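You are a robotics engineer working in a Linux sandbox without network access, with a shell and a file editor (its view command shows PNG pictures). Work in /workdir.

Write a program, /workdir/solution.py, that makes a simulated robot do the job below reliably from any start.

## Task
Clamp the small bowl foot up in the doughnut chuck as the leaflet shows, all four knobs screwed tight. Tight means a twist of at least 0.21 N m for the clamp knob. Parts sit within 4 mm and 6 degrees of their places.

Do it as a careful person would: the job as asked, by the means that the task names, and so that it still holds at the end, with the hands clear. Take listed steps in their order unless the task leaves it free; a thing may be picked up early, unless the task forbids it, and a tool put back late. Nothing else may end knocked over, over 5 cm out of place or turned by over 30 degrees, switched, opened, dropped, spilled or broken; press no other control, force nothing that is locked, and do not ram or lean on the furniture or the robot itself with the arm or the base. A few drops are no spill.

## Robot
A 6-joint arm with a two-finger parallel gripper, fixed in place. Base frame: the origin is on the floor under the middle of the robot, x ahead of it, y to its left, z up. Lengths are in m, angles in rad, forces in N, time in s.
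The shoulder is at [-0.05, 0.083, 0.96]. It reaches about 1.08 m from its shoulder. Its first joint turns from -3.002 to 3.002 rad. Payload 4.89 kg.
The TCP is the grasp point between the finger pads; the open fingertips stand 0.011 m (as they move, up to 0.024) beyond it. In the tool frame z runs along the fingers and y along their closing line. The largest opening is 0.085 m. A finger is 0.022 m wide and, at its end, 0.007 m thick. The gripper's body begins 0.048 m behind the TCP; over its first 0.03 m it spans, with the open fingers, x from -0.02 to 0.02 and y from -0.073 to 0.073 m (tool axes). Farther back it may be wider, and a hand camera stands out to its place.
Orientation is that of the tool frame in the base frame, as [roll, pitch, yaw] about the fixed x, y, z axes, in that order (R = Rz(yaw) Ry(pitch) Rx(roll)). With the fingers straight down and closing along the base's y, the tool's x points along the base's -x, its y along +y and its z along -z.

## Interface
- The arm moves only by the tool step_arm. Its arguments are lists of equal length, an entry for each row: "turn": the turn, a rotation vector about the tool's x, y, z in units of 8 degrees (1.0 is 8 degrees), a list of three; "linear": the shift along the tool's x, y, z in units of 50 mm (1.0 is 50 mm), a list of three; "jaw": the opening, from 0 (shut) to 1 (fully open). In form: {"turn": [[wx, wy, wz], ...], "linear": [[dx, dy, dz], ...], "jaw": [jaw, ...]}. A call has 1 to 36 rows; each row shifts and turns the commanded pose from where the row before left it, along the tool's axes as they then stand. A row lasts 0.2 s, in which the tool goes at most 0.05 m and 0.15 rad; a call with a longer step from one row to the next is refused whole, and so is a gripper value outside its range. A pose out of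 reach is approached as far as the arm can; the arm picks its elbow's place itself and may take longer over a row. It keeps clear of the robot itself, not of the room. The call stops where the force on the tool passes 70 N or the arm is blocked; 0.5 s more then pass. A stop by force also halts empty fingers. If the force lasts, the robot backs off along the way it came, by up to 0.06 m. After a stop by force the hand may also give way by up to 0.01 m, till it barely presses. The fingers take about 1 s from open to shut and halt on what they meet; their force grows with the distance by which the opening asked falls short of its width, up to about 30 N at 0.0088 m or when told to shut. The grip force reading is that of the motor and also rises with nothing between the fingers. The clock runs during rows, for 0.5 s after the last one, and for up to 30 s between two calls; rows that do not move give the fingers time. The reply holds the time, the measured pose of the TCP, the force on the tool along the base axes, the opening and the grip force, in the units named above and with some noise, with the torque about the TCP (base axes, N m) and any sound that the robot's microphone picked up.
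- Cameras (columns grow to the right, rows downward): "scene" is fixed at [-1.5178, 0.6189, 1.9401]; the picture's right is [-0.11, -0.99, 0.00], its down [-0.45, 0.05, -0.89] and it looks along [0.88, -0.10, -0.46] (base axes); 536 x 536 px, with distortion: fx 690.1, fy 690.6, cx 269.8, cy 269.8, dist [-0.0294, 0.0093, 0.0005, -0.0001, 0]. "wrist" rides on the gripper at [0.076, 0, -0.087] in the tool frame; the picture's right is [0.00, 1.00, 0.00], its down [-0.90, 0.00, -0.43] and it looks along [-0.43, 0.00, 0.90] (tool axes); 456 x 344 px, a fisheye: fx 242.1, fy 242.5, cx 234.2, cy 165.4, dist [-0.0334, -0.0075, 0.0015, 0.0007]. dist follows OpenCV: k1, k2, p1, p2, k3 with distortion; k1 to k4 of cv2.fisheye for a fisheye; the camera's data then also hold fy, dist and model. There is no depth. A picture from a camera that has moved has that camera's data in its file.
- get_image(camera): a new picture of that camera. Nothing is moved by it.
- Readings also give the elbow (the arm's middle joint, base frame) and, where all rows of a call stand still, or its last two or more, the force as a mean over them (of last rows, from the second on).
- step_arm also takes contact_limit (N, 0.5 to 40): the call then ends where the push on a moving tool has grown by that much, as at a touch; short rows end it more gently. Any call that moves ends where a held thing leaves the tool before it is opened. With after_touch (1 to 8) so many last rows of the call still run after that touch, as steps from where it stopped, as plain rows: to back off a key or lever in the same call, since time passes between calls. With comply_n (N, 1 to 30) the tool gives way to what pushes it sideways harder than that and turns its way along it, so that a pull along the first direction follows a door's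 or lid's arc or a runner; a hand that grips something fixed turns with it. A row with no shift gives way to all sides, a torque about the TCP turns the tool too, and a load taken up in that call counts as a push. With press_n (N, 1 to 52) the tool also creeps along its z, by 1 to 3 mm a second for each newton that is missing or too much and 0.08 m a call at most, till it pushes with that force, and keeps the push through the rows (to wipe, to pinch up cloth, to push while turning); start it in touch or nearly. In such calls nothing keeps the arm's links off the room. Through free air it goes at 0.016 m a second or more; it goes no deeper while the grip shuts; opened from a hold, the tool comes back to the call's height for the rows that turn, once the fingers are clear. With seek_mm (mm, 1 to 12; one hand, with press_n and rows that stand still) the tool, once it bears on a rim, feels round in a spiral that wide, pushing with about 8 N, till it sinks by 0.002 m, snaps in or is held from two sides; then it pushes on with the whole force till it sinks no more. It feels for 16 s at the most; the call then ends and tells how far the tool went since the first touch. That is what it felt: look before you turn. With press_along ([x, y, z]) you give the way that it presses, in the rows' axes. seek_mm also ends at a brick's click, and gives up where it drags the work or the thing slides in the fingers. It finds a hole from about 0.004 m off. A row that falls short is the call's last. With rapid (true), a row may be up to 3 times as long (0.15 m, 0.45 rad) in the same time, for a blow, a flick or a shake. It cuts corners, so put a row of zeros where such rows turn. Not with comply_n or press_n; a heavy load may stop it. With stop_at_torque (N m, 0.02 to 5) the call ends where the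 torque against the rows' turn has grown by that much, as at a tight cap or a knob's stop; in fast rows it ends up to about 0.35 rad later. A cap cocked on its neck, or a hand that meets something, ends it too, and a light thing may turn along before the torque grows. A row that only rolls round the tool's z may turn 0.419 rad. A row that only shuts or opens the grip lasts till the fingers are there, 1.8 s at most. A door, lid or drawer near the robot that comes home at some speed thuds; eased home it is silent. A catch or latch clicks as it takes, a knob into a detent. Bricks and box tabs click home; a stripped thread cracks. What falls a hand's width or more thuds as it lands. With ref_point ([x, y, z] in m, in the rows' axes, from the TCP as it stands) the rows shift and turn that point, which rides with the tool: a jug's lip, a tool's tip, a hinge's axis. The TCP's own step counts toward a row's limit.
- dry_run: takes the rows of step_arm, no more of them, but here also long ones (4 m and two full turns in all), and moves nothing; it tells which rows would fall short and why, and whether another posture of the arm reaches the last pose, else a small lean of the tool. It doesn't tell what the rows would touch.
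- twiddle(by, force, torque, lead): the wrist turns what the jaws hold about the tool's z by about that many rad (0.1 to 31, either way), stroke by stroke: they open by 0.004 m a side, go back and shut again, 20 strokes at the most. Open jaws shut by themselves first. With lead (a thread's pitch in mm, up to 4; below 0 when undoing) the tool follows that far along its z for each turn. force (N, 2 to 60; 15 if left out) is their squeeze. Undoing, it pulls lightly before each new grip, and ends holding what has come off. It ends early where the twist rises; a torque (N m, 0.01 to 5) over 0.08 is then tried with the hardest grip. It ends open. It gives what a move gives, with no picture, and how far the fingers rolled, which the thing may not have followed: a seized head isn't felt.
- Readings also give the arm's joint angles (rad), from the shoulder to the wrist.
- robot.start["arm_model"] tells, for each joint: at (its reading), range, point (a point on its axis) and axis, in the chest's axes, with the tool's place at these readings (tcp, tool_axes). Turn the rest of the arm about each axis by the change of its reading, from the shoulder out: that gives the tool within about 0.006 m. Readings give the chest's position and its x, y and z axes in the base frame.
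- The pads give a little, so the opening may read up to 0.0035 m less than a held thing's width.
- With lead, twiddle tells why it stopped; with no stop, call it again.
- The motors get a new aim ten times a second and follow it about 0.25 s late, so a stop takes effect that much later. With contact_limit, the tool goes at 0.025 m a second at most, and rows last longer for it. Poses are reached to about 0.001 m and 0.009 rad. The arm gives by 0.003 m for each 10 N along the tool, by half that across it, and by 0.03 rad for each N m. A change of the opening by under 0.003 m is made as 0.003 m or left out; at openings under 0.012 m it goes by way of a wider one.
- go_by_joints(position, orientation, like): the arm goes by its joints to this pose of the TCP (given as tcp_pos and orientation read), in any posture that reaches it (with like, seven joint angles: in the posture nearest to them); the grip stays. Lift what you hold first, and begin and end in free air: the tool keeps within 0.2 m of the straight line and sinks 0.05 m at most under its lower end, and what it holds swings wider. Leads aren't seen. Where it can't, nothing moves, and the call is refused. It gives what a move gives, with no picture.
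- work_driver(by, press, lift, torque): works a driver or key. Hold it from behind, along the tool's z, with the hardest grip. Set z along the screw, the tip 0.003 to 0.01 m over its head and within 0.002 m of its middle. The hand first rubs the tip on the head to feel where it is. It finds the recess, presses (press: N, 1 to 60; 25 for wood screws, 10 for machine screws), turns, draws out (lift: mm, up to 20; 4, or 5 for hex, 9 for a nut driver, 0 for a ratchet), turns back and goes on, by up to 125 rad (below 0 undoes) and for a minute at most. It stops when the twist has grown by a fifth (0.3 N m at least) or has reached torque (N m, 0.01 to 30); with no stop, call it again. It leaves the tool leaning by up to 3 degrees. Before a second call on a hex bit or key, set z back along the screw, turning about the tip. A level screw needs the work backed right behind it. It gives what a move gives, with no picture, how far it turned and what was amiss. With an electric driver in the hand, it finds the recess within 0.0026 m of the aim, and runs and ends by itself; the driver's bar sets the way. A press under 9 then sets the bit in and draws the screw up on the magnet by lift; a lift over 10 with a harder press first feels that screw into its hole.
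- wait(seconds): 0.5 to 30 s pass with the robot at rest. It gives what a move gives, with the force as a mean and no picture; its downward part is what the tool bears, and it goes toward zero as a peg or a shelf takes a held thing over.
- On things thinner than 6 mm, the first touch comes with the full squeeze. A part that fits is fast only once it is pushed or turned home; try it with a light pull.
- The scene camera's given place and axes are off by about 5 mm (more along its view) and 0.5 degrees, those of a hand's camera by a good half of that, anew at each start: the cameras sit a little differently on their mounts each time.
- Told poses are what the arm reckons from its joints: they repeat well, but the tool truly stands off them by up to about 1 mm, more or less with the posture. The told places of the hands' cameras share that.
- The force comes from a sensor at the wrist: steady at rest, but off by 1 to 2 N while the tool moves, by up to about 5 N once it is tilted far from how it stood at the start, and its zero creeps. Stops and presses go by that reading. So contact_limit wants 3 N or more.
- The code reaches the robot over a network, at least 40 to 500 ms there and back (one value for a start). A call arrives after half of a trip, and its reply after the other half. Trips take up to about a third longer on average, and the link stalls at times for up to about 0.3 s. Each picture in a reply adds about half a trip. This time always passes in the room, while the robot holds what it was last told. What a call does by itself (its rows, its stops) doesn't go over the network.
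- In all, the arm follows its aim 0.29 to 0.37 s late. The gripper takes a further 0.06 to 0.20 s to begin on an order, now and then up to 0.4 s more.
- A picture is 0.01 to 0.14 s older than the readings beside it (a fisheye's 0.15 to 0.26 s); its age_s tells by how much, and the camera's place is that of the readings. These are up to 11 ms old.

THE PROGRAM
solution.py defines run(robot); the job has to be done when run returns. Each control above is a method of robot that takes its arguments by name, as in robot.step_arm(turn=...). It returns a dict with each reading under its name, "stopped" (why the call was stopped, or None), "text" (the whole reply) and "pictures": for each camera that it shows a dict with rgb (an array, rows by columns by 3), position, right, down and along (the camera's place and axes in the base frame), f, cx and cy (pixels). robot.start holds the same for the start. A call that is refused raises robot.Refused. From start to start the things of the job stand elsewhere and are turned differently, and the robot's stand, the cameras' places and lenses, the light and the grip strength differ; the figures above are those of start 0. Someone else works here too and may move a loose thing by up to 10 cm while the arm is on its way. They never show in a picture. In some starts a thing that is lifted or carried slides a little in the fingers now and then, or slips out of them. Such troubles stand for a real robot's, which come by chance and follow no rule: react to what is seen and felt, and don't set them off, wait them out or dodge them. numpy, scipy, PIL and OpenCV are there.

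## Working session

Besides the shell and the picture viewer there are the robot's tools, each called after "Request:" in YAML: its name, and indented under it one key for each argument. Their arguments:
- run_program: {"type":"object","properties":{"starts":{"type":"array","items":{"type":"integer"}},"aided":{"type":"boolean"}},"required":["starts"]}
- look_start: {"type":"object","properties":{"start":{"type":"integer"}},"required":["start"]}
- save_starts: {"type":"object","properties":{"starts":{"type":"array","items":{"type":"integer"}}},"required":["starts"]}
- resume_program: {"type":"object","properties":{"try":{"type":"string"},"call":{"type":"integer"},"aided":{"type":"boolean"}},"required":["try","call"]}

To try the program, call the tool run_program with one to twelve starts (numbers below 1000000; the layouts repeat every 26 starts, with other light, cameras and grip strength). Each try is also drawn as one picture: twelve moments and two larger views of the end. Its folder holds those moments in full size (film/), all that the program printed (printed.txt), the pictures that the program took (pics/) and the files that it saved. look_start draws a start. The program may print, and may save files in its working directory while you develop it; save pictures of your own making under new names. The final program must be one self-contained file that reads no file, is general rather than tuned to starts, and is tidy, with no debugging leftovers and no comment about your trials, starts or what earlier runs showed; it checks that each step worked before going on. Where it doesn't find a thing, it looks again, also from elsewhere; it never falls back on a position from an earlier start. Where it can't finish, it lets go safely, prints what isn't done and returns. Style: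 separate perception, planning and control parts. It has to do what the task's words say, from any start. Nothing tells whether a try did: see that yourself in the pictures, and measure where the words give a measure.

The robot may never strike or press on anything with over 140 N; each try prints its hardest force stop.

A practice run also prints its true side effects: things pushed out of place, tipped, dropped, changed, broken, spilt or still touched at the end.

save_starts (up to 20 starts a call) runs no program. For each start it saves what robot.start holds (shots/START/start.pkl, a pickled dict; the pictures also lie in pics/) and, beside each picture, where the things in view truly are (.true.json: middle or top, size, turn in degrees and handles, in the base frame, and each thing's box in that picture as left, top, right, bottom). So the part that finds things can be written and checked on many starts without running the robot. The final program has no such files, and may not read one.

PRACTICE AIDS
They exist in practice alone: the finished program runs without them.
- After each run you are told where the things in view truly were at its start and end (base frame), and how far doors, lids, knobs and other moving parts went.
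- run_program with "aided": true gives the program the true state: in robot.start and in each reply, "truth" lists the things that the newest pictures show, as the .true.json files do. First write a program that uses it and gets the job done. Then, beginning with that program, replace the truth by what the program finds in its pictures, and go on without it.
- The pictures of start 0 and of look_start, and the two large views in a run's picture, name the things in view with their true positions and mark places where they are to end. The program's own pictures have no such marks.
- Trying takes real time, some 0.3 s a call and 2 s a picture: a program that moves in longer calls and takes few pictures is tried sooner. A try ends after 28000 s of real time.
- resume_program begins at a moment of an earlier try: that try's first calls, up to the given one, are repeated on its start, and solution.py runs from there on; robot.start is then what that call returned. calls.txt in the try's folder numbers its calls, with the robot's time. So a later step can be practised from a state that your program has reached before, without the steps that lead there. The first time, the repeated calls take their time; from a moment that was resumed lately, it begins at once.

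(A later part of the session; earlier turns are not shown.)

```bash
cd /workdir && sed -n 520,1000p solution.py
```

```text
    paper = np.any([seen & (likeness(tint(cv2.blur(colours, (2, 2))) - bench, PAPER, 0.035) > 0.4)
                    for colours, seen in (view.sample(points) for view in views)], 0)
    paper &= ~bare & np.all((flat > low + 0.02) & (flat < high - 0.04), -1)
    labels, count = ndimage.label(large_patches(ndimage.binary_closing(paper, np.ones((3, 9))), 60))
    cards = []
    for label in range(1, count + 1):
        patch = labels == label
        columns = np.flatnonzero(patch.any(0))
        nearest = flat[patch.argmax(0)[columns], columns]
        foot = np.percentile(nearest[:, 0], 30)
        along = nearest[nearest[:, 0] < foot + 0.02, 1]
        if np.ptp(along) > 0.12:
            cards.append((foot - 0.005, along.min(), along.max()))
    return Bench(frame, low, high, cards)


# Mixes of red, green and blue in which an edge is sought.
COLOUR = np.array([[1.0, -1.0, 0.0], [0.35, 0.35, -0.7], [0.12, 0.12, 0.12]])
HUE = COLOUR[:2]
BRIGHTNESS = np.full((1, 3), 1 / 3)


@dataclass
class Edges:
    """Points of a model's outline (in its own frame) and the lines on which a view shows them.

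    `inside` and `outside` are the tints beside each edge; `sought` counts the points that were in sight.
    """
    view: View
    sought: int
    points: np.ndarray
    spots: np.ndarray
    normals: np.ndarray
    inside: np.ndarray
    outside: np.ndarray

    def only(self, keep):
        return Edges(self.view, self.sought, self.points[keep], self.spots[keep], self.normals[keep],
                     self.inside[keep], self.outside[keep])

    def misses(self, frame):
        """Pixels by which the model, standing at `frame`, misses the edges."""
        return np.sum((self.view.project(frame.to_base(self.points)) - self.spots) * self.normals, -1)


def all_misses(found, frame):
    return np.concatenate([edges.misses(frame) for edges in found] + [np.zeros(0)])


def picture_normals(view, frame, line):
    """Picture positions of a line's points, and the directions that lead out of the model there."""
    points, tangents, outward = line
    spots = view.project(frame.to_base(points))
    normals = unit(view.project(frame.to_base(points + 1e-4 * tangents)) - spots)[:, ::-1] * [1, -1]
    out = view.project(frame.to_base(points + 1e-4 * outward)) - spots
    return spots, normals * np.sign(np.sum(normals * out, -1))[:, None]


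def find_edges(view, frame, line, span, mix=COLOUR):
    """The strongest edge within `span` pixels of each point of a line (points, tangents, outward)."""
    points = line[0]
    spots, normals = picture_normals(view, frame, line)
    offsets = np.arange(-span - 2.5, span + 2.6, 0.5)
    across = spots[:, None] + offsets[:, None] * normals[:, None]
    beside = np.array([-0.7, 0, 0.7])[:, None, None, None] * (normals[:, ::-1] * [1, -1])[:, None]
    colours, seen = view.pixels(across + beside)
    colours, seen = colours.mean(0), seen.all((0, 2)) & in_sight(frame.to_base(points), view.place, view.screens)
    slope = np.linalg.norm(ndimage.gaussian_filter1d(colours @ mix.T, 1.4, axis=1, order=1), axis=-1) * 2
    peak, rows = 5 + slope[:, 5:-5].argmax(1), np.arange(len(points))
    before, top, after = (slope[rows, peak + step] for step in (-1, 0, 1))
    exact = offsets[peak] + 0.25 * (before - after) / np.minimum(before - 2 * top + after, -1e-6)
    edges = Edges(view, int(seen.sum()), points, spots + exact[:, None] * normals, normals,
                  tint(colours[rows, peak - 5]), tint(colours[rows, peak + 5]))
    return edges.only(seen & (top >= np.maximum(before, after)) & (top > 1.5))


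def circle(radius, height, count, hole=False, middle=0.0):
    outward = heading(np.arange(count) * 2 * np.pi / count)
    return np.array([middle + outward * radius + UP * height, np.cross(UP, outward), -outward if hole else outward])


def wall_in_view(view, frame, line, depth):
    """Pixels by which the wall under a rim shows beyond that rim; negative where it is turned away."""
    spots, normals = picture_normals(view, frame, line)
    return np.sum((view.project(frame.to_base(line[0] - UP * depth)) - spots) * normals, -1)


def rod_sides(view, frame, foot, radius, heights):
    side = unit(np.cross(UP, frame.to_tool(view.place) - foot))
    outward = np.repeat([side, -side], len(heights), axis=0)
    points = foot + outward * radius + np.tile(heights, 2)[:, None] * UP
    return np.array([points, np.broadcast_to(UP, points.shape), outward])


def bright_band(view, frame, kind):
    """The outline of what shines on a steel tube that lies on its side: the band that mirrors the room above."""
    middle = bearing(unit(frame.to_tool(view.place) * [1, 1, 0]) + frame.R[2])
    normals = heading(middle + np.linspace(-0.9, 0.9, 9))
    around, heights = np.cross(UP, normals), np.linspace(0.06, 0.94, 12) * kind.height
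    ends = [(normals[index] * kind.radius + UP * height, around[index], way * UP)
            for height, way in ((0, -1), (kind.height, 1)) for index in range(1, 8)]
    sides = [(normals[index] * kind.radius + UP * height, UP, way * around[index])
             for index, way in ((0, -1), (-1, 1)) for height in heights]
    return np.swapaxes(ends + sides, 0, 1)


def silhouette(view, frame, profile, count):
    """The outline of a turned shape in any pose, without the bridges over its hollows."""
    around = 72
    surface = np.concatenate([circle(radius, height, around)[0] for radius, height in profile])
    eye, middle = frame.to_tool(view.place), surface.mean(0)
    sight = unit(middle - eye)
    across = np.linalg.svd(sight[None])[2][1:]
    flat = (surface - eye) @ across.T / ((surface - eye) @ sight)[:, None]
    start = cv2.convexHull(flat.astype(np.float32), returnPoints=False)[:, 0]
    end = np.roll(start, -1)
    reached = np.r_[0, np.cumsum(np.linalg.norm(flat[end] - flat[start], axis=1))]
    piece, part = np.divmod(np.interp(np.arange(count) / count * reached[-1], reached, np.arange(len(reached))), 1)
    start, end = start[piece.astype(int)], end[piece.astype(int)]
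    tangents = surface[end] - surface[start]
    points = surface[start] + part[:, None] * tangents
    outward = unit(np.cross(tangents, points - eye))
    outward *= np.sign(np.sum(outward * (points - middle), -1))[:, None]
    return np.array([points, unit(tangents), outward])[:, np.abs(start // around - end // around) <= 1]


def solve(misses, count):
    """Parameters, in units of their spread, that make the misses (pixels) smallest."""
    def costs(values):
        return np.concatenate([misses(values), 0.4 * values])
    return least_squares(costs, np.zeros(count), loss="soft_l1", f_scale=0.3, max_nfev=20, ftol=1e-4).x


def chuck_edges(view, frame, bench, span, studs):
    rim = circle(CHUCK_RADIUS, 0.0, 90)
    rim = find_edges(view, frame, rim[:, wall_in_view(view, frame, rim, CHUCK_THICKNESS) < 0.2], span)
    found = [rim.only((likeness(rim.inside - bench, WOOD, 0.1) > 0.4)
                      & (np.linalg.norm((rim.outside - bench)[:, :2], axis=1) < 0.1))]
    for foot in STUDS if studs else ():
        sides = rod_sides(view, frame, foot, STUD_RADIUS, np.arange(0.008, 0.08, 0.003))
        rod = find_edges(view, frame, sides, span, HUE)
        found.append(rod.only((likeness(rod.outside - bench, WOOD, 0.1) > 0.4)
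                              & (likeness(rod.inside - bench, WOOD, 0.1, darkest=-9) < 0.3)))
    return found


def quarter_yaw(score):
    """Angle, within a quarter turn, at which four points on the studs' circle score best."""
    yaws = np.radians(np.arange(-45, 45, 0.5))
    points = np.linalg.norm(STUDS[0]) * heading(yaws[:, None] + np.arange(4) * np.pi / 2)
    return yaws[ndimage.gaussian_filter1d(score(points).sum(1), 4, mode="wrap").argmax()]


def measure_chuck(views, middle, bench):
    """Frame of the empty chuck. The camera mount that the views share is set right along with it."""
    mount, first = views[0].mount, standing(at_height(middle, CHUCK_Z))
    spread = np.array([0.003] * 3 + [0.006] * 3 + [0.02, 0.02, 0.0005, 0.05])

    def placed(values):
        steps = values * spread
        mount[:] = steps[:6]
        return first.nudged(np.r_[steps[6:9], 0, 0, steps[9]])

    def refit(frame, spans, studs):
        for span in spans:
            found = [edges for view in views for edges in chuck_edges(view, frame, bench, span, studs)]
            frame = placed(solve(lambda values: all_misses(found, placed(values)), len(spread)))
        return frame, np.abs(all_misses(found, frame))

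    def not_wood(feet):
        points = middle + feet[:, :, None] + np.linspace(0.004, 0.02, 5)[:, None] * UP
        return sum(np.sum(seen * (1 - likeness(tint(colours) - bench, WOOD, 0.1, darkest=-9)), -1)
                   for colours, seen in (view.sample(points) for view in views))

    middle = refit(first, (10, 4), studs=False)[0].p
    first = standing(at_height(middle, CHUCK_Z), quarter_yaw(not_wood))
    frame, misses = refit(first, (4, 2), studs=True)
    if len(misses) < 400 or np.median(misses) > 0.35:
        raise Trouble("what was taken for the chuck does not match its outline")
    return frame


def twists(axes, shifts, turns=(0, 0, 0)):
    """The ways in which a fit may move a frame: spreads of shifts along, and turns about, these axes."""
    ways = np.kron(np.eye(2), axes.T) * np.r_[shifts, turns][:, None]
    return ways[ways.any(1)]


@dataclass
class Match:
    """A part fitted to pictures: `hits` edge points lie on its outline, a `share` of those in sight."""
    thing: Thing
    hits: int
    share: float

    @property
    def good(self):
        return self.hits >= 18 and self.share >= 0.5


class PartFinder:
    """Finds parts in views; colours are judged against the bench's tint."""

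    def __init__(self, bench):
        self.bench = bench

    def looks_like(self, kind, tints):
        shade = tints - self.bench
        if kind is KNOB:
            # Red keeps its hue but not its depth in shade and gloss.
            return np.clip(np.minimum(shade[..., 0] + shade[..., 1] - 0.35, shade[..., 0] - 0.3) / 0.3, 0, 1)
        return likeness(shade, kind.material, 0.1, darkest=-0.9)

    def edges(self, view, kind, frame, span):
        """Edges that a view shows of a part that stands about at `frame`."""
        def coloured(line):
            edges = find_edges(view, frame, line, span)
            step = np.linalg.norm((edges.inside - edges.outside) * [1, 1, 0.5], axis=1)
            return edges.only((self.looks_like(kind, edges.inside) > 0.25) & (step > 0.06))

        def shaded(line, reach=3):
            edges = find_edges(view, frame, line, min(span, reach), BRIGHTNESS)
            return edges.only(edges.inside[:, 2] > edges.outside[:, 2] + 0.1)

        def wall(rim):
            depth = 2 * end - kind.height
            height = wall_in_view(view, frame, rim, depth)
            foot = rim - np.array([depth, 0, 0])[:, None, None] * UP
            return [coloured(rim[:, height < 0.5]), shaded(rim[:, height > 5]), coloured(foot[:, height > span + 4])]

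        eye = frame.to_tool(view.place)
        end = kind.height if eye[2] > 0 else 0.0
        if kind in FLAT:
            found = wall(circle(kind.radius, end, 90)) + wall(circle(kind.bore, end, 72, hole=True))
            if kind is RING and span <= 3:
                found += [shaded(circle(RING_HOLE, end, 20, True, stud)) for stud in STUDS]
            return found
        if kind is SLEEVE and abs(frame.R[2, 2]) < 0.7:
            return [shaded(bright_band(view, frame, kind), span)]
        if kind is SLEEVE:
            return [shaded(circle(kind.bore, end, 24, hole=True), 5), shaded(circle(kind.radius, end, 40), 4)]
        outline = silhouette(view, frame, kind.profile, 42 if kind is KNOB else 90)
        found = [coloured(outline[:, (outline[0, :, 2] > 0.002) | (kind is not BLOCK)])]
        if kind is KNOB and abs(unit(eye - UP * end)[2]) > 0.4:
            found.append(shaded(circle(kind.bore if end else KNOB_MOUTH, end, 24, hole=True), 5))
            found += [] if end else [shaded(circle(kind.profile[0][0], 0.0, 16))]
        return found

    def fit(self, views, thing, ways, spans=(6, 3, 2)):
        """Moves a part in the given ways till its outline lies on the edges seen."""
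        kind, first, frame = thing.kind, thing.frame, thing.frame
        for span in spans:
            found = [edges for view in views for edges in self.edges(view, kind, frame, span)]
            frame = first.nudged(solve(lambda mix: all_misses(found, first.nudged(mix @ ways)), len(ways)) @ ways)
        # The knob's outline has lobes that its model lacks.
        hits = sum(int(np.sum(np.abs(edges.misses(frame)) < np.where(
            (kind is KNOB) & (np.linalg.norm(edges.points[:, :2], axis=1) > 0.012), 1.3, 0.7))) for edges in found)
        return Match(Thing(kind, frame), hits, hits / max(sum(edges.sought for edges in found), 1))

    def fit_level(self, views, thing):
        """Fit of a part that rests on a level surface."""
        match = self.fit(views, thing, twists(np.eye(3), (0.01, 0.01, 0)))
        if thing.kind is RING:
            turned = Thing(RING, self.ring_holes(views, match.thing.frame))
            match = self.fit(views, turned, twists(np.eye(3), (0.003, 0.003, 0), (0, 0, 0.03)), (3, 2))
        return match

    def fit_held(self, view, load, slack):
        """Fit of a part that was held at `load` (in the tool frame) and may have slid down by `slack`.

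        The simplest slide or swing that explains the picture is taken.
        """
        kind, frame, axes = load.kind, view.tool @ load.frame, view.tool.R
        sink = np.concatenate([twists(np.eye(3), (0, 0, 0.005)), twists(axes, (0, 0.001, 0))])
        shift, swing = (twists(axes, (0.004, 0.002, 0.004), turns) for turns in ((0, 0, 0), (0.03, 0.05, 0.04)))
        models = {SLEEVE: [sink], KNOB: [sink], RING: [swing]}.get(kind, [sink, shift, swing])
        matches = [self.fit([view], Thing(kind, frame.shifted(-UP * sag)), ways)
                   for ways in models for sag in np.arange(0, slack + 0.001, 0.006)]
        most = max(match.hits for match in matches)
        return next(match for match in matches if match.hits >= 0.85 * most)

    def fit_free(self, views, thing):
        """Fit of a part that may sit a little off, high or askew."""
        tilts = (0.05, 0.05, 0) if thing.kind.bore > 0.01 else (0, 0, 0)
        return self.fit(views, thing, twists(np.eye(3), (0.005, 0.005, 0.004), tilts))

    def ring_holes(self, views, frame):
        """The clamp ring's frame, turned so that one of its four small holes lies on the x axis."""
        def unlike_the_rest(holes):
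            score = np.zeros(holes.shape[:2])
            for view in views:
                colours, seen = view.sample(frame.to_base(holes + RING.height * UP))
                if seen.any():
                    tints = tint(colours)
                    score += seen * np.minimum(np.linalg.norm(tints - np.median(tints[seen], 0), axis=-1), 0.5)
            return score
        return frame @ standing(np.zeros(3), quarter_yaw(unlike_the_rest))

    def is_gone(self, view, thing):
        """Whether a view shows nothing but even, bare bench where a part was."""
        points = np.concatenate([thing.surface(), thing.frame.to_base([[0, 0, thing.kind.height]] * 4)])
        colours, seen = view.sample(points)
        if seen.mean() < 0.5 or np.linalg.norm(view.place - thing.middle) > 0.45:
            return False
        shade = tint(colours[seen]) - self.bench
        if thing.kind is SLEEVE:
            return seen.all() and np.ptp(shade[:, 2]) < 0.3 and np.linalg.norm(shade[:, :2].mean(0)) < 0.05
        return np.mean(np.linalg.norm(shade[:, :2], axis=1) < 0.1) > 0.6

    def _template(self, view, kind, grid, floor):
        """For each cell: how much it looks like the middle of an upright part, and how much of that is in sight."""
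        height = {BLOCK: 0.016, BOWL: 0.018}.get(kind, kind.height)
        colours, seen = view.sample(grid.points(floor + height))
        tints, radius = tint(colours), kind.radius

        def mean(values, inner, outer):
            return grid.ring_mean(values * seen, inner, outer) / (grid.ring_mean(seen, inner, outer) + 0.02)

        if kind is SLEEVE:
            rim, hole, around = (mean(tints[..., 2], *ring) for ring in ((0.0055, 0.0085), (0, 0.003), (0.0115, 0.015)))
            steel = mean(likeness(tints - self.bench, STEEL, 0.12, darkest=-9), 0.0055, 0.0085)
            score = np.clip(np.minimum((rim - hole) * 1.2, (rim - around) * 3), 0, 1) * steel
            return score, np.clip(grid.ring_mean(seen, 0, 0.015) * 10 - 9, 0, 1)
        like = self.looks_like(kind, tints)
        score = mean(like, kind.bore * 1.05, radius * 0.93) - mean(like, radius + 0.005, radius + 0.012)
        if kind.bore > 0.01:
            score -= mean(like, 0, kind.bore - 0.004)
        return score, np.clip(grid.ring_mean(seen, 0, radius) * 2.5 - 1, 0, 1)

    def upright(self, views, kind, middle, reach, yaw, allowed, floor=BENCH_Z):
        """Matches for the parts of one kind that stand upright within `reach` (length, width) of a point."""
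        grid = Grid(middle, *reach, min(max(kind.radius / 12, 0.00125), 0.003), yaw)
        points = grid.points(floor)
        total, weights = np.zeros(grid.shape), np.zeros(grid.shape)
        for view in views:
            score, weight = self._template(view, kind, grid, floor)
            weight = weight * (0.3 / np.linalg.norm(points - view.place, axis=-1)) ** 6
            total, weights = total + weight * score, weights + weight
        score = total / (weights + 0.01) * allowed(points)
        peaks = (score == ndimage.maximum_filter(score, int(2 * kind.radius / grid.cell))) & (score > 0.3)
        matches = [self.fit_level(nearest_views(views, point), Thing(kind, standing(point))) for point in points[peaks]]
        return [match for match in matches if match.good]


def nearest_views(views, point):
    """The views that show a point about as large as the best of them does."""
    distances = np.array([np.linalg.norm(view.place - point) * (1 if view.sample(point[None] + UP * 0.03)[1][0] else 1.5)
                          for view in views])
    return [view for view, distance in zip(views, distances) if distance <= 1.3 * distances.min()]


def signs_of(kind, view, scene):
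    """For each pixel, from 1 down to -1: how much it speaks for a part of this kind that the scene does not know of."""
    shade = tint(cv2.GaussianBlur(view.rgb, (0, 0), 0.8)) - scene.finder.bench
    due = np.where(scene.bench.room_at(view.on_level(BENCH_Z))[..., None] > 0, 0.0, PAPER[:2])
    for thing in sorted(scene.things(), key=lambda thing: thing.middle[2]):
        material = kind.material if thing.kind.material is None else thing.kind.material
        due[ndimage.binary_dilation(view.cover(thing), iterations=3 if material is kind.material else 1)] = material[:2]
    contrast = np.sum((due - kind.material[:2]) ** 2, -1)
    nearer = np.sum((shade[..., :2] - due) ** 2 - (shade[..., :2] - kind.material[:2]) ** 2, -1)
    signs = np.clip(2 * nearer / (contrast + 0.001), -1, 1) * (contrast > 0.001)
    alike = scene.finder.looks_like(kind, shade + scene.finder.bench)
    return (np.minimum(signs, 5 * alike - 1) * view.usable).astype(np.float32)


@dataclass
class Lead:
    """A patch in a view that may be an unknown part of this kind; `point` is a guess on its line of sight."""
    kind: Kind
    view: View
    point: np.ndarray

    def passes(self, points):
        return np.linalg.norm(np.cross(points - self.point, unit(self.point - self.view.place)), axis=-1)


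def leads(kind, view, scene):
    """The leads in a view, the largest first."""
    points = view.on_level(BENCH_Z + 0.01)
    on_chuck = ~in_sight(points, view.place, view.screens)
    stack_top = max(middle[2] for middle, _ in view.screens)
    points[on_chuck] = view.on_level(max(CHUCK_Z + 0.04, stack_top + 0.005))[on_chuck]
    area = (np.linalg.norm(points - view.place, axis=-1) / view.focal[0]) ** 2
    mask = (signs_of(kind, view, scene) > 0.3) & scene.in_work_area(points, 0.005) & (area < 0.0025 ** 2)
    labels, count = ndimage.label(ndimage.binary_opening(mask, np.ones((3, 3))))
    sizes = ndimage.sum_labels(area, labels, np.arange(1, count + 1))
    least = 0.15 * kind.radius * max(kind.radius, kind.height)
    middles = [np.argwhere(labels == 1 + index).mean(0).astype(int) for index in np.argsort(-sizes) if sizes[index] > least]
    return [Lead(kind, view, points[row, column]) for row, column in middles]


class Traces:
    """The space round a lead, valued by how much several views speak for an unknown part in it."""

    CELL = 0.003

    def __init__(self, lead, views, scene):
        self.lead, self.kind, self.views, self.scene = lead, lead.kind, views, scene
        self.random, radius = np.random.default_rng(0), lead.kind.radius
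        rise = np.arange(0, 0.15 + radius, self.CELL)[:, None]
        self.cells = Grid(lead.point, radius + 0.08, radius + 0.08, self.CELL).points(BENCH_Z)[:, :, None] + rise * UP
        seen = [view.sample(self.cells)[1] for view in views]
        signs = [look_up(signs_of(self.kind, view, scene), view.project(self.cells)) for view in views]
        self.values = np.sum(np.multiply(signs, seen), 0) / np.maximum(np.sum(seen, 0), 3)
        # A leaflet leans back, and its drawings are no parts.
        self.values[scene.bench.room_at(self.cells - 0.4 * rise * scene.bench.frame.R[:, 0]) < -0.003] = -1
        self.shape = 0.92 * self.random.permutation(along(self.kind, 0 * UP, UP).surface(faces=False))[:80]

    def fill(self, middles, axes):
        """Mean value on the surface of parts in these poses."""
        points = middles[..., None, :] + self.shape @ np.swapaxes(frames_along(axes), -1, -2)
        index = np.moveaxis(points - self.cells[0, 0, 0], -1, 0) / self.CELL
        return ndimage.map_coordinates(self.values, index, order=1, cval=-1).mean(-1)

    def likely_poses(self):
        """Distinct poses that fill well, the best first: a random search from many directions of the axis."""
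        kind, random, size = self.kind, self.random, (80, 150)
        smooth = ndimage.gaussian_filter(self.values, 1) - 2 * (self.lead.passes(self.cells) > kind.radius + 0.015)
        seeds = self.cells[smooth >= smooth.max() - 0.2]
        axes = np.repeat(unit(random.normal(size=(size[0], 1, 3))), size[1], axis=1)
        axes[:8] = UP
        middles = random.choice(seeds, size) - np.einsum("...ij,...j", frames_along(axes), random.choice(self.shape, size))
        for spread in np.geomspace(1, 0.12, 8):
            best = np.arange(size[0]), self.fill(middles, axes).argmax(1)
            noise = random.normal(size=(2, *size, 3)) * spread * (np.arange(size[1]) > 0)[:, None]
            middles = middles[best][:, None] + noise[0] * (0.003 + 0.1 * kind.radius)
            axes = unit(axes[best][:, None] + noise[1] * (0.2 if kind in SYMMETRIC else 0.05))
        things = []
        for group in np.argsort(-self.fill(middles[:, 0], axes[:, 0])):
            middle, axis = middles[group, 0], axes[group, 0]
            axis = -axis if kind in SYMMETRIC and axis[2] < 0 else axis
            if all(angle_between(axis, known.frame.R[:, 2]) > 0.4 or np.linalg.norm(middle - known.middle) > 0.015
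                   for known in things):
                things.append(along(kind, middle, axis))
        return things[:4 if kind in SYMMETRIC else 30]

    def best_fit(self, things, ways):
        """The best of the fits from these poses, and its worth; one that does not fill is worth nothing."""
        spans = (14, 10, 7, 4, 2) if self.kind in FLAT else (7, 4, 2, 2)
        matches = [self.scene.finder.fit(self.views, thing, ways, spans) for thing in things]
        fills = [self.fill(match.thing.middle, match.thing.frame.R[:, 2]) for match in matches]
        worths = [match.hits * (fill + 0.5) * (fill > 0 and fill + match.share > 0.65) for match, fill in zip(matches, fills)]
        return matches[np.argmax(worths)], max(worths)

    def part(self):
        """The match for the part, in whatever pose it lies; None if the lead was a false one."""
        things, free = self.likely_poses(), twists(np.eye(3), (0.01,) * 3, (0.2,) * 3)
        rough = self.best_fit(things, free)[0].thing
        match, worth = self.best_fit([rough], free)
        if things[0].surface()[:, 2].min() < BENCH_Z + 0.01:
            resting = self.best_fit(things[0].resting() + rough.resting(), twists(np.eye(3), (0.01, 0.01, 0), (0, 0, 0.2)))
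            if resting[1] > (0.85 if self.kind.radius > 0.02 else 0.65) * worth:
                match, worth = resting
        return match if worth else None


class Scene:
    """What is known of the bench: the chuck, the parts seated on it, the loose parts, and other clutter.

    `fallen` is the kind of a part that has left the fingers and is not found yet.
    """

    def __init__(self, finder, bench, chuck):
        self.finder, self.bench, self.chuck = finder, bench, chuck
        self.seated, self.loose, self.clutter = [], [], []
        self.fallen = None

    def things(self):
        disc = Thing(DISC, self.chuck.shifted(-CHUCK_THICKNESS * UP))
        studs = [Thing(STUD, standing(foot)) for foot in self.chuck.to_base(STUDS)]
        clutter = [Thing(Kind("clutter", None, ((radius, 0), (radius, height))), standing(foot))
                   for foot, radius, height in self.clutter]
        return [disc] + studs + self.seated + self.loose + clutter

    def screens(self):
        discs = [(self.chuck.p, CHUCK_RADIUS), (self.chuck.p - CHUCK_THICKNESS * UP, CHUCK_RADIUS)]
        return discs + [(thing.frame.to_base(height * UP), radius) for thing in self.seated
                        for radius, height in thing.kind.profile if radius > 0.02 or height == thing.kind.height]

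    def free_seats(self, kind):
        seats = self.chuck.to_base(SEATS[kind])
```

```bash
cd /workdir && sed -n 1000,1480p solution.py
```

```text
        seats = self.chuck.to_base(SEATS[kind])
        return [seat for seat in seats
                if all(apart(seat, thing.frame.p) > 0.02 for thing in self.seated if thing.kind is kind)]

    def loose_of(self, kind):
        return [thing for thing in self.loose if thing.kind is kind]

    def missing(self):
        return [kind for kind in PARTS if len(self.loose_of(kind)) < len(self.free_seats(kind))]

    def in_work_area(self, points, margin=0.0):
        """Which points lie over the bench's open top, and not as far along it as the things of other jobs."""
        return (self.bench.room_at(points) > -margin) & (self.bench.frame.to_tool(points)[..., 1] < 0.77)

    def resting_places(self, kind):
        """Points spread over where the top of a part can be: on the bench round the job's things, and on the chuck."""
        points = Grid(self.bench.frame.to_base([0.03, 0.15, 0]), 0.25, 0.6, 0.02, self.bench.yaw).points(BENCH_Z)
        out = np.linalg.norm((points - self.chuck.p)[..., :2], axis=-1)
        return np.concatenate([points[self.in_work_area(points) & (out > 0.07)] + UP * min(kind.height, 0.02),
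                               points[out < CHUCK_RADIUS] + UP * (CHUCK_Z + STUD_HEIGHT - BENCH_Z)])

    def update(self, views, near=None):
        """Forgets the loose parts that these views show to be gone, and notes those that stand upright on the bench."""
        middle, reach = (self.bench.frame.to_base([0.03, 0.18, 0]), (0.25, 0.6)) if near is None else (near, (0.2, 0.2))
        self.loose = [thing for thing in self.loose if not any(self.finder.is_gone(view, thing) for view in views)]
        for kind in PARTS:
            # A fallen part can pass for an upright one, unless it is as slender as a sleeve.
            if self.free_seats(kind) and (kind is SLEEVE or kind is not self.fallen):
                for match in self.finder.upright(views, kind, middle, reach, self.bench.yaw, self.in_work_area):
                    self.note(match.thing)

    def examine(self, lead, views):
        """Notes what views from several sides show a lead to be."""
        def vacant(points):
            others = [thing.middle for thing in self.seated + self.loose if thing.kind is SLEEVE]
            return np.all([np.linalg.norm((points - other)[..., :2], axis=-1) > 0.016 for other in others], 0)

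        self.update(views, lead.point)
        if lead.kind not in self.missing():
            return
        matches = [Traces(lead, views, self).part()]
        if lead.kind is SLEEVE:
            seated = [self.finder.fit_level(views, Thing(SLEEVE, standing(seat))) for seat in self.free_seats(SLEEVE)]
            matches += [match for match in seated if match.good]
            for floor in np.arange(BENCH_Z + 0.007, CHUCK_Z + 0.075, 0.007):
                matches += self.finder.upright(views, SLEEVE, lead.point, (0.06, 0.06), 0.0, vacant, floor)
        matches = [match for match in matches if match and match.hits >= 30]
        if matches:
            thing = max(matches, key=lambda match: match.hits).thing
            self.note(Thing(RING, self.finder.ring_holes(views, thing.frame)) if thing.kind is RING else thing)
            self.fallen = None

    def is_on_seat(self, thing):
        """Whether a part sits on a free seat; a knob may yet have to be screwed down."""
        return thing.tilt < 0.08 and any(
            apart(seat, thing.frame.p) < 0.0035 and -0.003 < thing.frame.p[2] - seat[2] < 0.003 + THREAD * (thing.kind is KNOB)
            for seat in self.free_seats(thing.kind))

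    def note(self, thing):
        self.clutter = [piece for piece in self.clutter if apart(piece[0], thing.middle) > thing.kind.radius]
        same = [known for known in self.loose_of(thing.kind) if known.overlaps(thing)]
        if not same:
            (self.seated if self.is_on_seat(thing) else self.loose).append(thing)
        elif same[0].stands_on_bench or not thing.stands_on_bench:
            same[0].frame = thing.frame

    def forget(self, kind):
        """Has the loose parts of a kind looked for anew."""
        if not all(thing.stands_on_bench for thing in self.loose_of(kind)):
            self.fallen = kind
        self.loose = [thing for thing in self.loose if thing.kind is not kind]

    def note_clutter(self, views):
        """Whatever else stands on the bench, as (middle, radius, height) of a cylinder round it."""
        grid = Grid(self.chuck.p, 0.35, 1.0, 0.003, self.bench.yaw)
        points = grid.points(BENCH_Z)
        covered = np.any([view.sample(points)[1] for view in views], 0) & (self.bench.room_at(points) > 0.012)
        covered &= ~np.any([bare_bench(view, self.finder.bench, grid) for view in views], 0)
        covered &= self.bench.frame.to_tool(points)[..., 0] < min([foot for foot, _, _ in self.bench.cards] + [1.0]) - 0.012
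        known = [(self.chuck.p, CHUCK_RADIUS + 0.02)] + [(thing.middle, thing.kind.radius) for thing in self.loose]
        for middle, radius in known:
            covered &= np.linalg.norm((points - middle)[..., :2], axis=-1) > radius + 0.018
        labels, count = ndimage.label(ndimage.binary_opening(covered))
        self.clutter = []
        for label in range(1, count + 1):
            middle, radius = cv2.minEnclosingCircle(points[labels == label][:, :2].astype(np.float32))
            if 0.006 < radius < 0.08:
                self.clutter.append((at_height(middle, BENCH_Z), radius + 0.004, min(5 * radius, 0.16)))


# -------------------------------------------------------------------- planning

class Kinematics:
    """The arm's elbow-up posture for a tool pose, from the arm model that the robot gives."""

    def __init__(self, start):
        model = start["arm_model"]
        points = np.array(model["point"]) + start["chest position"]
        forward, left = heading(np.array([0, np.pi / 2]) + model["at"][0])
        plane = points @ np.array([forward, UP]).T
        self.shoulder = at_height(points[0], points[1, 2])
        self.upper_arm = np.linalg.norm(plane[3] - plane[1])
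        self.forearm = np.linalg.norm(plane[4] - plane[3])
        self.forearm_side, self.wrist_side = (points[[4, 5]] - points[0]) @ left
        hand_axis, wrist_axis = np.array(model["axis"][6]), np.array(model["axis"][5])
        self.wrist_link = abs((points[6] - points[5]) @ wrist_axis)
        self.hand_link = (np.array(model["tcp"]) + start["chest position"] - points[5]) @ hand_axis
        self.elbow_range = (model["range"][3][0] + 0.25, model["range"][3][1] - 0.1)
        self.roll_limit = model["range"][6][1] - 0.06

    def swing(self, pose):
        """Angle of the first joint."""
        out = pose.p - self.hand_link * pose.R[:, 2] - self.shoulder
        return bearing(out) - np.arcsin(min(self.wrist_side / np.hypot(out[0], out[1]), 1.0))

    def balls(self, pose):
        """Centres and radii of balls that cover forearm and wrist; None if out of reach."""
        hand_axis, swing = pose.R[:, 2], self.swing(pose)
        left = heading(swing + np.pi / 2)
        wrist_axis = np.cross(hand_axis, left)
        if np.linalg.norm(wrist_axis) < 0.35:
            return None
        wrist_axis = unit(wrist_axis)
        roll = np.arctan2(pose.R[:, 1] @ wrist_axis, pose.R[:, 1] @ np.cross(wrist_axis, hand_axis))
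        outer = pose.p - self.hand_link * hand_axis
        middle = outer - self.wrist_link * wrist_axis
        inner = middle - (self.wrist_side - self.forearm_side) * left
        root = self.shoulder + self.forearm_side * left
        span = np.linalg.norm(inner - root)
        bend = (span ** 2 - self.upper_arm ** 2 - self.forearm ** 2) / (2 * self.upper_arm * self.forearm)
        if not np.cos(self.elbow_range[1]) < bend < np.cos(self.elbow_range[0]) or abs(roll) > self.roll_limit:
            return None
        along = (span ** 2 + self.upper_arm ** 2 - self.forearm ** 2) / (2 * span)
        line = unit(inner - root)
        elbow = root + along * line + np.sqrt(self.upper_arm ** 2 - along ** 2) * np.cross(line, left)
        # Swung far round, the arm would meet the robot's own mast, and the sooner the higher its elbow stands.
        if not np.interp(elbow[2] - self.shoulder[2], (0.29, 0.37), (-2.1, -1.88)) < swing < 1.8:
            return None
        centres = [elbow, (elbow + inner) / 2, (elbow + 3 * inner) / 4, inner - 0.02 * left, middle, outer,
                   outer + 0.06 * hand_axis]
        return np.array(centres), np.array([0.08, 0.05, 0.05, 0.055, 0.06, 0.06, 0.048])

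    def within_reach(self, pose):
        """The pose, drawn toward the shoulder as far as is needed to reach it with ease."""
        inward = unit(at_height(self.shoulder - pose.p, 0.0))
        for pull in np.arange(0, 0.3, 0.01):
            if self.balls(pose.shifted((pull - 0.02) * inward)):
                return pose.shifted(pull * inward)
        raise Trouble("the arm can't reach where it has to look from")

    def between(self, start, end, step=0.028):
        """Poses from start (left out) straight to end, eased in and out; the hand rolls the way its joint can."""
        swing = self.swing(start)
        first = swing + wrap(start.yaw - swing)
        swing += wrap(self.swing(end) - swing)
        spin = swing + wrap(end.yaw - swing) - first
        tilt = turn_vector((turn(UP * spin) @ start.R).T @ end.R)
        count = int(np.ceil(max(np.linalg.norm(end.p - start.p) / step, (abs(spin) + np.linalg.norm(tilt)) / 0.09, 1)))
        return [Pose(start.p + part * (end.p - start.p), turn(UP * spin * part) @ start.R @ turn(tilt * part))
                for part in (1 - np.cos(np.arange(1, count + 1) / count * np.pi)) / 2]

    def through(self, corners, step=0.028):
        """Poses from the first of these corners (left out) through the others."""
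        return [pose for start, end in zip(corners, corners[1:]) if not end.near(start, 0.0002, 0.001)
                for pose in self.between(start, end, step)]


@lru_cache
def hand_points(gap):
    """Points on the hand in the tool frame, the margin to keep round each, and which lie behind the pads."""
    points = [circle(0.039, -back, 20)[0] for back in (0.1, 0.117, 0.134, 0.15)]
    plug = np.array([(-0.053, -0.018, -0.115), (-0.02, 0.018, -0.083)])
    for low, high in [*hand_boxes(gap), plug]:
        spacing = 0.008 if high[2] > -0.01 else 0.016
        marks = [np.linspace(a, b, int(np.ceil((b - a) / spacing - 0.01)) + 1) for a, b in zip(low, high)]
        box = np.array(list(product(*marks)))
        points.append(box[np.any((box == low) | (box == high), axis=1)])
    points = np.concatenate(points)
    behind = points[:, 2] < finger_reach(gap) - 0.037
    camera = np.array([[0.08, 0, -0.097], [0.055, 0, -0.122]])
    return np.concatenate([points, camera]), np.r_[behind * 0.002, 0.02, 0.022], np.r_[behind, True, True]


def cylinders_of(thing, margin):
    """Rows of (middle, axis, radius, half height, bore) that cover a part."""
    rows, kind = [], thing.kind
    for (below, low), (above, high) in zip(kind.profile, kind.profile[1:]):
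        cuts = np.linspace(0, 1, int(abs(above - below) / 0.005) + 2) if high > low else []
        for first, last in zip(cuts, cuts[1:]):
            radius = max(below + first * (above - below), below + last * (above - below))
            middle = thing.frame.to_base(UP * (low + (first + last) / 2 * (high - low)))
            bore = kind.bore - margin if kind.bore > 0.01 else -1.0
            rows.append([*middle, *thing.frame.R[:, 2], radius + margin, (last - first) * (high - low) / 2 + margin, bore])
    return rows


def post(foot, radius, height):
    return [*(foot + UP * height / 2), *UP, radius, height / 2, -1.0]


def cylinder_distance(points, cylinders):
    middles, axes, (radius, half, bore) = cylinders[:, :3], cylinders[:, 3:6], cylinders[:, 6:].T
    along = points @ axes.T - np.sum(middles * axes, 1)
    square = np.sum(points ** 2, 1)[:, None] - 2 * points @ middles.T + np.sum(middles ** 2, 1)
    out = np.sqrt(np.maximum(square - along ** 2, 0))
    out, along = np.maximum(out - radius, bore - out), np.abs(along) - half
    return np.min(np.hypot(np.maximum(out, 0), np.maximum(along, 0)) + np.minimum(np.maximum(out, along), 0), axis=1)


class Space:
    """What the arm has to keep clear of."""

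    CARD_HEIGHT, CARD_LEAN = 0.31, np.radians(22)

    def __init__(self, kinematics, bench, chuck, seated=(), loose=(), clutter=()):
        self.kinematics, self.bench = kinematics, bench
        rows = [post(chuck.p - UP * (CHUCK_THICKNESS + 0.001), CHUCK_RADIUS + 0.001, CHUCK_THICKNESS + 0.001),
                post(at_height(chuck.p, BENCH_Z), 0.045, CHUCK_Z - BENCH_Z), post(chuck.p, 0.005, PIN_HEIGHT)]
        rows += [post(foot, STUD_RADIUS + 0.001, STUD_HEIGHT) for foot in chuck.to_base(STUDS)]
        rows += [row for thing in seated for row in cylinders_of(thing, 0.0005)]
        rows += [row for thing in loose for row in cylinders_of(thing, 0.002)]
        self.cylinders = np.array(rows + [post(*piece) for piece in clutter])

    def distance(self, points):
        """From each point to the nearest obstacle, the bench top aside."""
        x, y, z = self.bench.frame.to_tool(points).T
        (_, right), (back, left) = self.bench.low, self.bench.high
        distances = [cylinder_distance(points, self.cylinders), back - x, y - right, left + 0.1 - y]
        for foot, right, left in self.bench.cards:
            face = (foot - x) * np.cos(self.CARD_LEAN) + z * np.sin(self.CARD_LEAN)
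            beyond = np.stack([face, np.maximum(right - y, y - left), z - self.CARD_HEIGHT])
            distances.append(np.linalg.norm(np.maximum(beyond, 0), axis=0) + np.minimum(beyond.max(0), 0) - 0.003)
        return np.min(distances, 0)

    def room(self, pose, gap, load=None, target=None):
        """Least clearance of arm, hand and load (points in the tool frame); negative where the pose is out of reach.

        `target` (cylinders) is a part that only the finger pads may come near.
        """
        balls = self.kinematics.balls(pose)
        if balls is None:
            return -0.01
        points, margins, behind = hand_points(round(gap, 3))
        points = pose.to_base(points)
        room = np.inf if target is None else np.min(cylinder_distance(points[behind], target) - margins[behind]) + 0.006
        points, margins = np.concatenate([points, balls[0]]), np.r_[margins, balls[1]]
        above = np.min(points[:, 2] - margins) - BENCH_Z
        if above < 0.0005:
            return above - 0.003
        if load is not None:
            room = min(room, self.distance(pose.to_base(load)).min())
        return min(room, np.min(self.distance(points) - margins))

    def least_room(self, poses, gap, enough, **options):
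        """Least room over some poses; it stops counting once that is under `enough`."""
        room = np.inf
        for pose in poses:
            room = min(room, self.room(pose, gap, **options))
            if room < enough:
                break
        return room

    def route(self, start, end, gap, load=None):
        """Corners of a clear way from one pose to another, level above the loose parts."""
        if end.near(start, 0.012, 0.1):
            return [start, end]
        hanging = np.concatenate([hand_points(round(gap, 3))[0], np.zeros((0, 3)) if load is None else load])
        lowest = BENCH_Z + 0.085 - min(np.min(hanging @ pose.R[2]) for pose in (start, end))
        level = max(start.p[2], end.p[2], lowest)
        ends = [(pose, self.room(pose, gap, load)) for pose in (start, end)]

        def over(pose, rise, pull):
            """Above a pose, drawn toward the front of the chuck by parts of the way (across, along), or hanging plumb."""
            place = self.bench.frame.to_tool(pose.p)
            place[:2] += np.multiply(pull[:2], [-0.08, 0.05] - place[:2])
            place = at_height(self.bench.frame.to_base(place), level + rise)
            return Pose.hand(place, pose.yaw) if pull[2] else Pose(place, pose.R)

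        def clear(pose, margin):
            needed = min([margin] + [room - 0.002 + 4 * margin * np.linalg.norm(pose.p - near.p) for near, room in ends])
            return self.room(pose, gap, load) > needed

        def way_by(rise, first, last, steep):
            """Straight up by the part `steep` of the rise, across, and down likewise; with what speaks against it."""
            up, down = (pose.shifted(UP * steep * (level + rise - pose.p[2])) for pose in (start, end))
            way = [start, up, over(start, rise, first), over(end, rise, last), down, end]
            length = np.linalg.norm(np.diff([pose.p for pose in way], axis=0), axis=1).sum()
            return length - 0.4 * steep + 0.15 * (first[2] + last[2]), way

        rises = (0, 0.013, 0.04, 0.09, 0.16)
        pulls = ((0, 0, False), (0.3, 0.3, False), (0.6, 0, False), (0.6, 0.6, False), (0, 0, True), (1, 1, True))
        ways = sorted((way_by(*choice) for choice in product(rises, pulls, pulls, (1, 0.6, 0.3, 0))),
                      key=lambda way: way[0])
        for margin, (_, way) in product((0.02, 0.006, 0.001), ways):
            if all(clear(pose, margin) for pose in self.kinematics.through(way, 0.02)):
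                return way
        raise Trouble("no clear way for the arm")


@dataclass(frozen=True)
class Hold:
    """How a part is held and seated; heights are measured from its underside."""
    width: float        # gap between the fingers on it
    tips: float         # height that the fingertips go down to
    offset: float = 0.0     # from its axis to the middle of the wall that is gripped
    lean: float = 0.0       # most that the hand may lean while seating it
    drop: float = 0.0       # left for it to fall, where the inner finger meets the part below
    ease: float = 0.0       # by which the hand rises before it lets go
    spare: float = 0.012    # by which the fingers open to let go
    along: float = 0.0      # where the fingertips go on its axis when it lies on its side


HOLDS = {BLOCK: Hold(0.032, 0.030, lean=0.45),
         PAD: Hold(0.019, 0.003, offset=0.0575, drop=0.019, ease=0.004, spare=0.007),
         BOWL: Hold(0.044, 0.048, lean=0.45),
         COLLAR: Hold(0.023, 0.003, offset=0.0325, drop=0.011, ease=0.0005, spare=0.007),
         SLEEVE: Hold(0.019, 0.028, lean=1.0, along=0.036),
         RING: Hold(0.060, 0.003, offset=0.0625, spare=0.0045),
         KNOB: Hold(0.0315, 0.004, along=0.0105)}
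SPINS = np.arange(24) * np.pi / 12
LEANS = np.radians([0, 12, 24, 35, 45, 54, 64])
ROOMY, OPENING = 0.010, 0.012


def slack(kind):
    """How far a part can slide down in the fingers and still be held."""
    return kind.height - HOLDS[kind].tips


def in_fingers(thing, tool, gap):
    """A held part in the tool frame. Along their closing line the fingers fix its place better than a picture can."""
    load = Thing(thing.kind, tool.inverse() @ thing.frame)
    across = np.sign(load.middle[1]) * (thing.kind.radius - gap / 2) * (thing.kind in FLAT)
    return Thing(thing.kind, load.frame.shifted([0, across - load.middle[1], 0]))


def tipped(kind, middle, tilt, yaw):
    """Frame of a part whose axis is tipped by `tilt` toward `yaw`."""
    axes = turn(UP * yaw) @ turn([0, tilt, 0])
    return Pose(middle - axes[:, 2] * kind.height / 2, axes)


def grip_width(kind, held):
    """Gap between the fingers on a part that has this frame in the tool's."""
    return kind.height if abs(held.R[1, 2]) > 0.7 else HOLDS[kind].width


def tips_at(point, width, yaw, lean, aside=0.0):
    """Tool pose with the fingertips, `aside` from their middle, at a point."""
    hand = Pose.hand(point, yaw, lean)
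    return hand.shifted(-hand.R @ [aside, 0, finger_reach(width)])


def grips_lying(thing, lean):
    """A part on its side is gripped across its axis or by its two ends."""
    kind, hold = thing.kind, HOLDS[thing.kind]
    depth = UP * max(-0.003, 0.002 + 0.011 * np.sin(lean) - kind.radius)
    frames = [tipped(kind, thing.middle, end.tilt, bearing(end.frame.R[:, 2]))
              for end in [thing] + [thing.flipped()] * (kind is SLEEVE)]
    for way in (1, -1):
        for frame in frames:
            yield tips_at(frame.to_base(UP * hold.along) + depth, hold.width, bearing(-way * frame.R[:, 2]), way * lean), frame
        for side in (1, -1) if abs(np.cos(thing.tilt)) < 0.1 else ():
            yield tips_at(thing.middle + depth, kind.height, bearing(side * frames[0].R[:, 1]), way * lean), frames[0]


def grips_standing(thing, lean):
    """A part on either end is gripped across its axis, or by its wall if it is a ring."""
    kind, hold, sink = thing.kind, HOLDS[thing.kind], 0.011 * np.sin(lean)
    base = thing.frame if thing.tilt < np.pi / 2 else thing.flipped().frame
    on_its_head = thing.tilt >= np.pi / 2 and kind not in SYMMETRIC
    tips = 0.002 if on_its_head else hold.tips
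    for yaw, way, side in product(SPINS, (1, -1) if lean else (1,), (1, -1) if hold.offset else (0,)):
        frame = base @ tipped(kind, UP * kind.height / 2, np.pi, yaw + np.pi * (way > 0)) if on_its_head else base
        if kind is SLEEVE:
            contacts = product((-0.004 * way,) if lean else (0, 0.004, -0.004), (tips, tips + 0.012))
        else:
            aside, lowest = 0.006 * min(lean / 0.6, 1), max(tips - sink, 0.0012) if hold.offset else tips
            contacts = [(way * aside, lowest + sink - aside * np.sin(lean))]
        for aside, height in contacts:
            point = side * hold.offset * heading(yaw + np.pi / 2) + UP * height
            yield base @ tips_at(point, hold.width, yaw, way * lean, aside), frame


def grips(thing, lean):
    """Tool poses that close on a part, leaning by so much; each with the frame that the part is then held by."""
    if thing.kind in (BLOCK, BOWL) and thing.tilt > np.pi / 3:
        return ()
    return grips_lying(thing, lean) if thing.on_its_side else grips_standing(thing, lean)


def steps_along(way, count):
    """So many shifts on each leg of a way that starts at zero."""
    return [start + part * (end - start) for start, end in zip([0 * UP, *way], way) if np.any(end != start)
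            for part in np.arange(1, count + 1) / count]


@dataclass
class Pick:
    """A way to take a part: from `hover` to `grip`, then through the `exits`; `goals` are frames it may go to."""
    thing: Thing
    frame: Pose
    hover: Pose
    grip: Pose
    exits: list
    cost: float
    lean: float = 0.0
    goals: tuple = ()
    seats_it: bool = False

    @property
    def width(self):
        return grip_width(self.thing.kind, self.grip.inverse() @ self.frame)


class Planner:
    """Chooses grips, places to put things, and places to look from.

    `least` is the room that the hand must have beyond the margins of the obstacles;
    poses near the `failed` ones are shunned.
    """

    def __init__(self, kinematics, scene):
        self.kinematics, self.scene = kinematics, scene
        self.failed, self.least = [], 0.001

    def failures_near(self, pose):
        return sum(pose.near(failed, 0.03, 0.4) for failed in self.failed)

    def space(self, without=None):
        scene = self.scene
        return Space(self.kinematics, scene.bench, scene.chuck, scene.seated,
                     [thing for thing in scene.loose if thing is not without], scene.clutter)

    def space_at_step(self, kind, without):
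        """The space as it will be when the parts before this kind are seated."""
        scene, earlier = self.scene, PARTS[:PARTS.index(kind)]
        seated = [Thing(other, standing(seat)) for other in earlier for seat in scene.free_seats(other)]
        loose = [thing for thing in scene.loose if thing.kind not in earlier and thing is not without]
        return Space(self.kinematics, scene.bench, scene.chuck, scene.seated + seated, loose, scene.clutter)

    def seat_frames(self, kind):
        seats, yaw = self.scene.free_seats(kind), bearing(self.scene.chuck.R[:, 0])
        return [standing(seat, yaw + spin) for seat in seats for spin in (SPINS[::6] if kind is RING else SPINS)]

    @staticmethod
    def entry(kind, goal):
        """How far above a goal a part is brought before it is lowered by feel."""
        on_chuck = goal.p[2] > CHUCK_Z - 0.005
        return slack(kind) + 0.009 + (CHUCK_Z + STUD_HEIGHT - goal.p[2] if on_chuck else 0.01)

    def best_goal(self, space, kind, held, goals, first_will_do=False):
        """Of the frames that a held part may go to, the one with room and with the hand least turned."""
        hold, in_hand = HOLDS[kind], held.inverse()
        entries = [(goal @ in_hand).shifted(UP * self.entry(kind, goal)) for goal in goals]
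        awkwardness = [0.002 * abs(wrap(pose.yaw - self.scene.bench.yaw)) + 0.004 * self.failures_near(pose)
                       for pose in entries]
        best, best_score = None, -np.inf
        for index in np.argsort(awkwardness):
            if ROOMY - awkwardness[index] <= best_score:
                break
            goal, tool = goals[index], goals[index] @ in_hand
            if tool.R[2, 2] > -0.5:
                continue
            low = hold.drop + 0.012 if hold.offset and goal.p[2] > CHUCK_Z - 0.005 else 0.0
            poses = [tool.shifted(UP * rise) for rise in np.linspace(low, self.entry(kind, goal), 5)]
            room = space.least_room(poses, grip_width(kind, held) + hold.spare, self.least)
            if room >= self.least and min(room, ROOMY) - awkwardness[index] > best_score:
                best, best_score = goal, min(room, ROOMY) - awkwardness[index]
                if first_will_do:
                    break
        return best

    def ways_out(self, space, thing):
        """Shifts (a little up, aside, up) by which a part comes out freely, the shortest first."""
        points, away = thing.surface(), bearing(thing.middle - self.scene.chuck.p)
        needed = min(space.distance(points).min() - 0.001, 0.004)
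        directions = heading(np.array([away, bearing(self.kinematics.shoulder - thing.middle), away + 0.7, away - 0.7]))

        def is_free(way):
            return all(space.distance(points + shift).min() > needed for shift in steps_along(way, 6))
```

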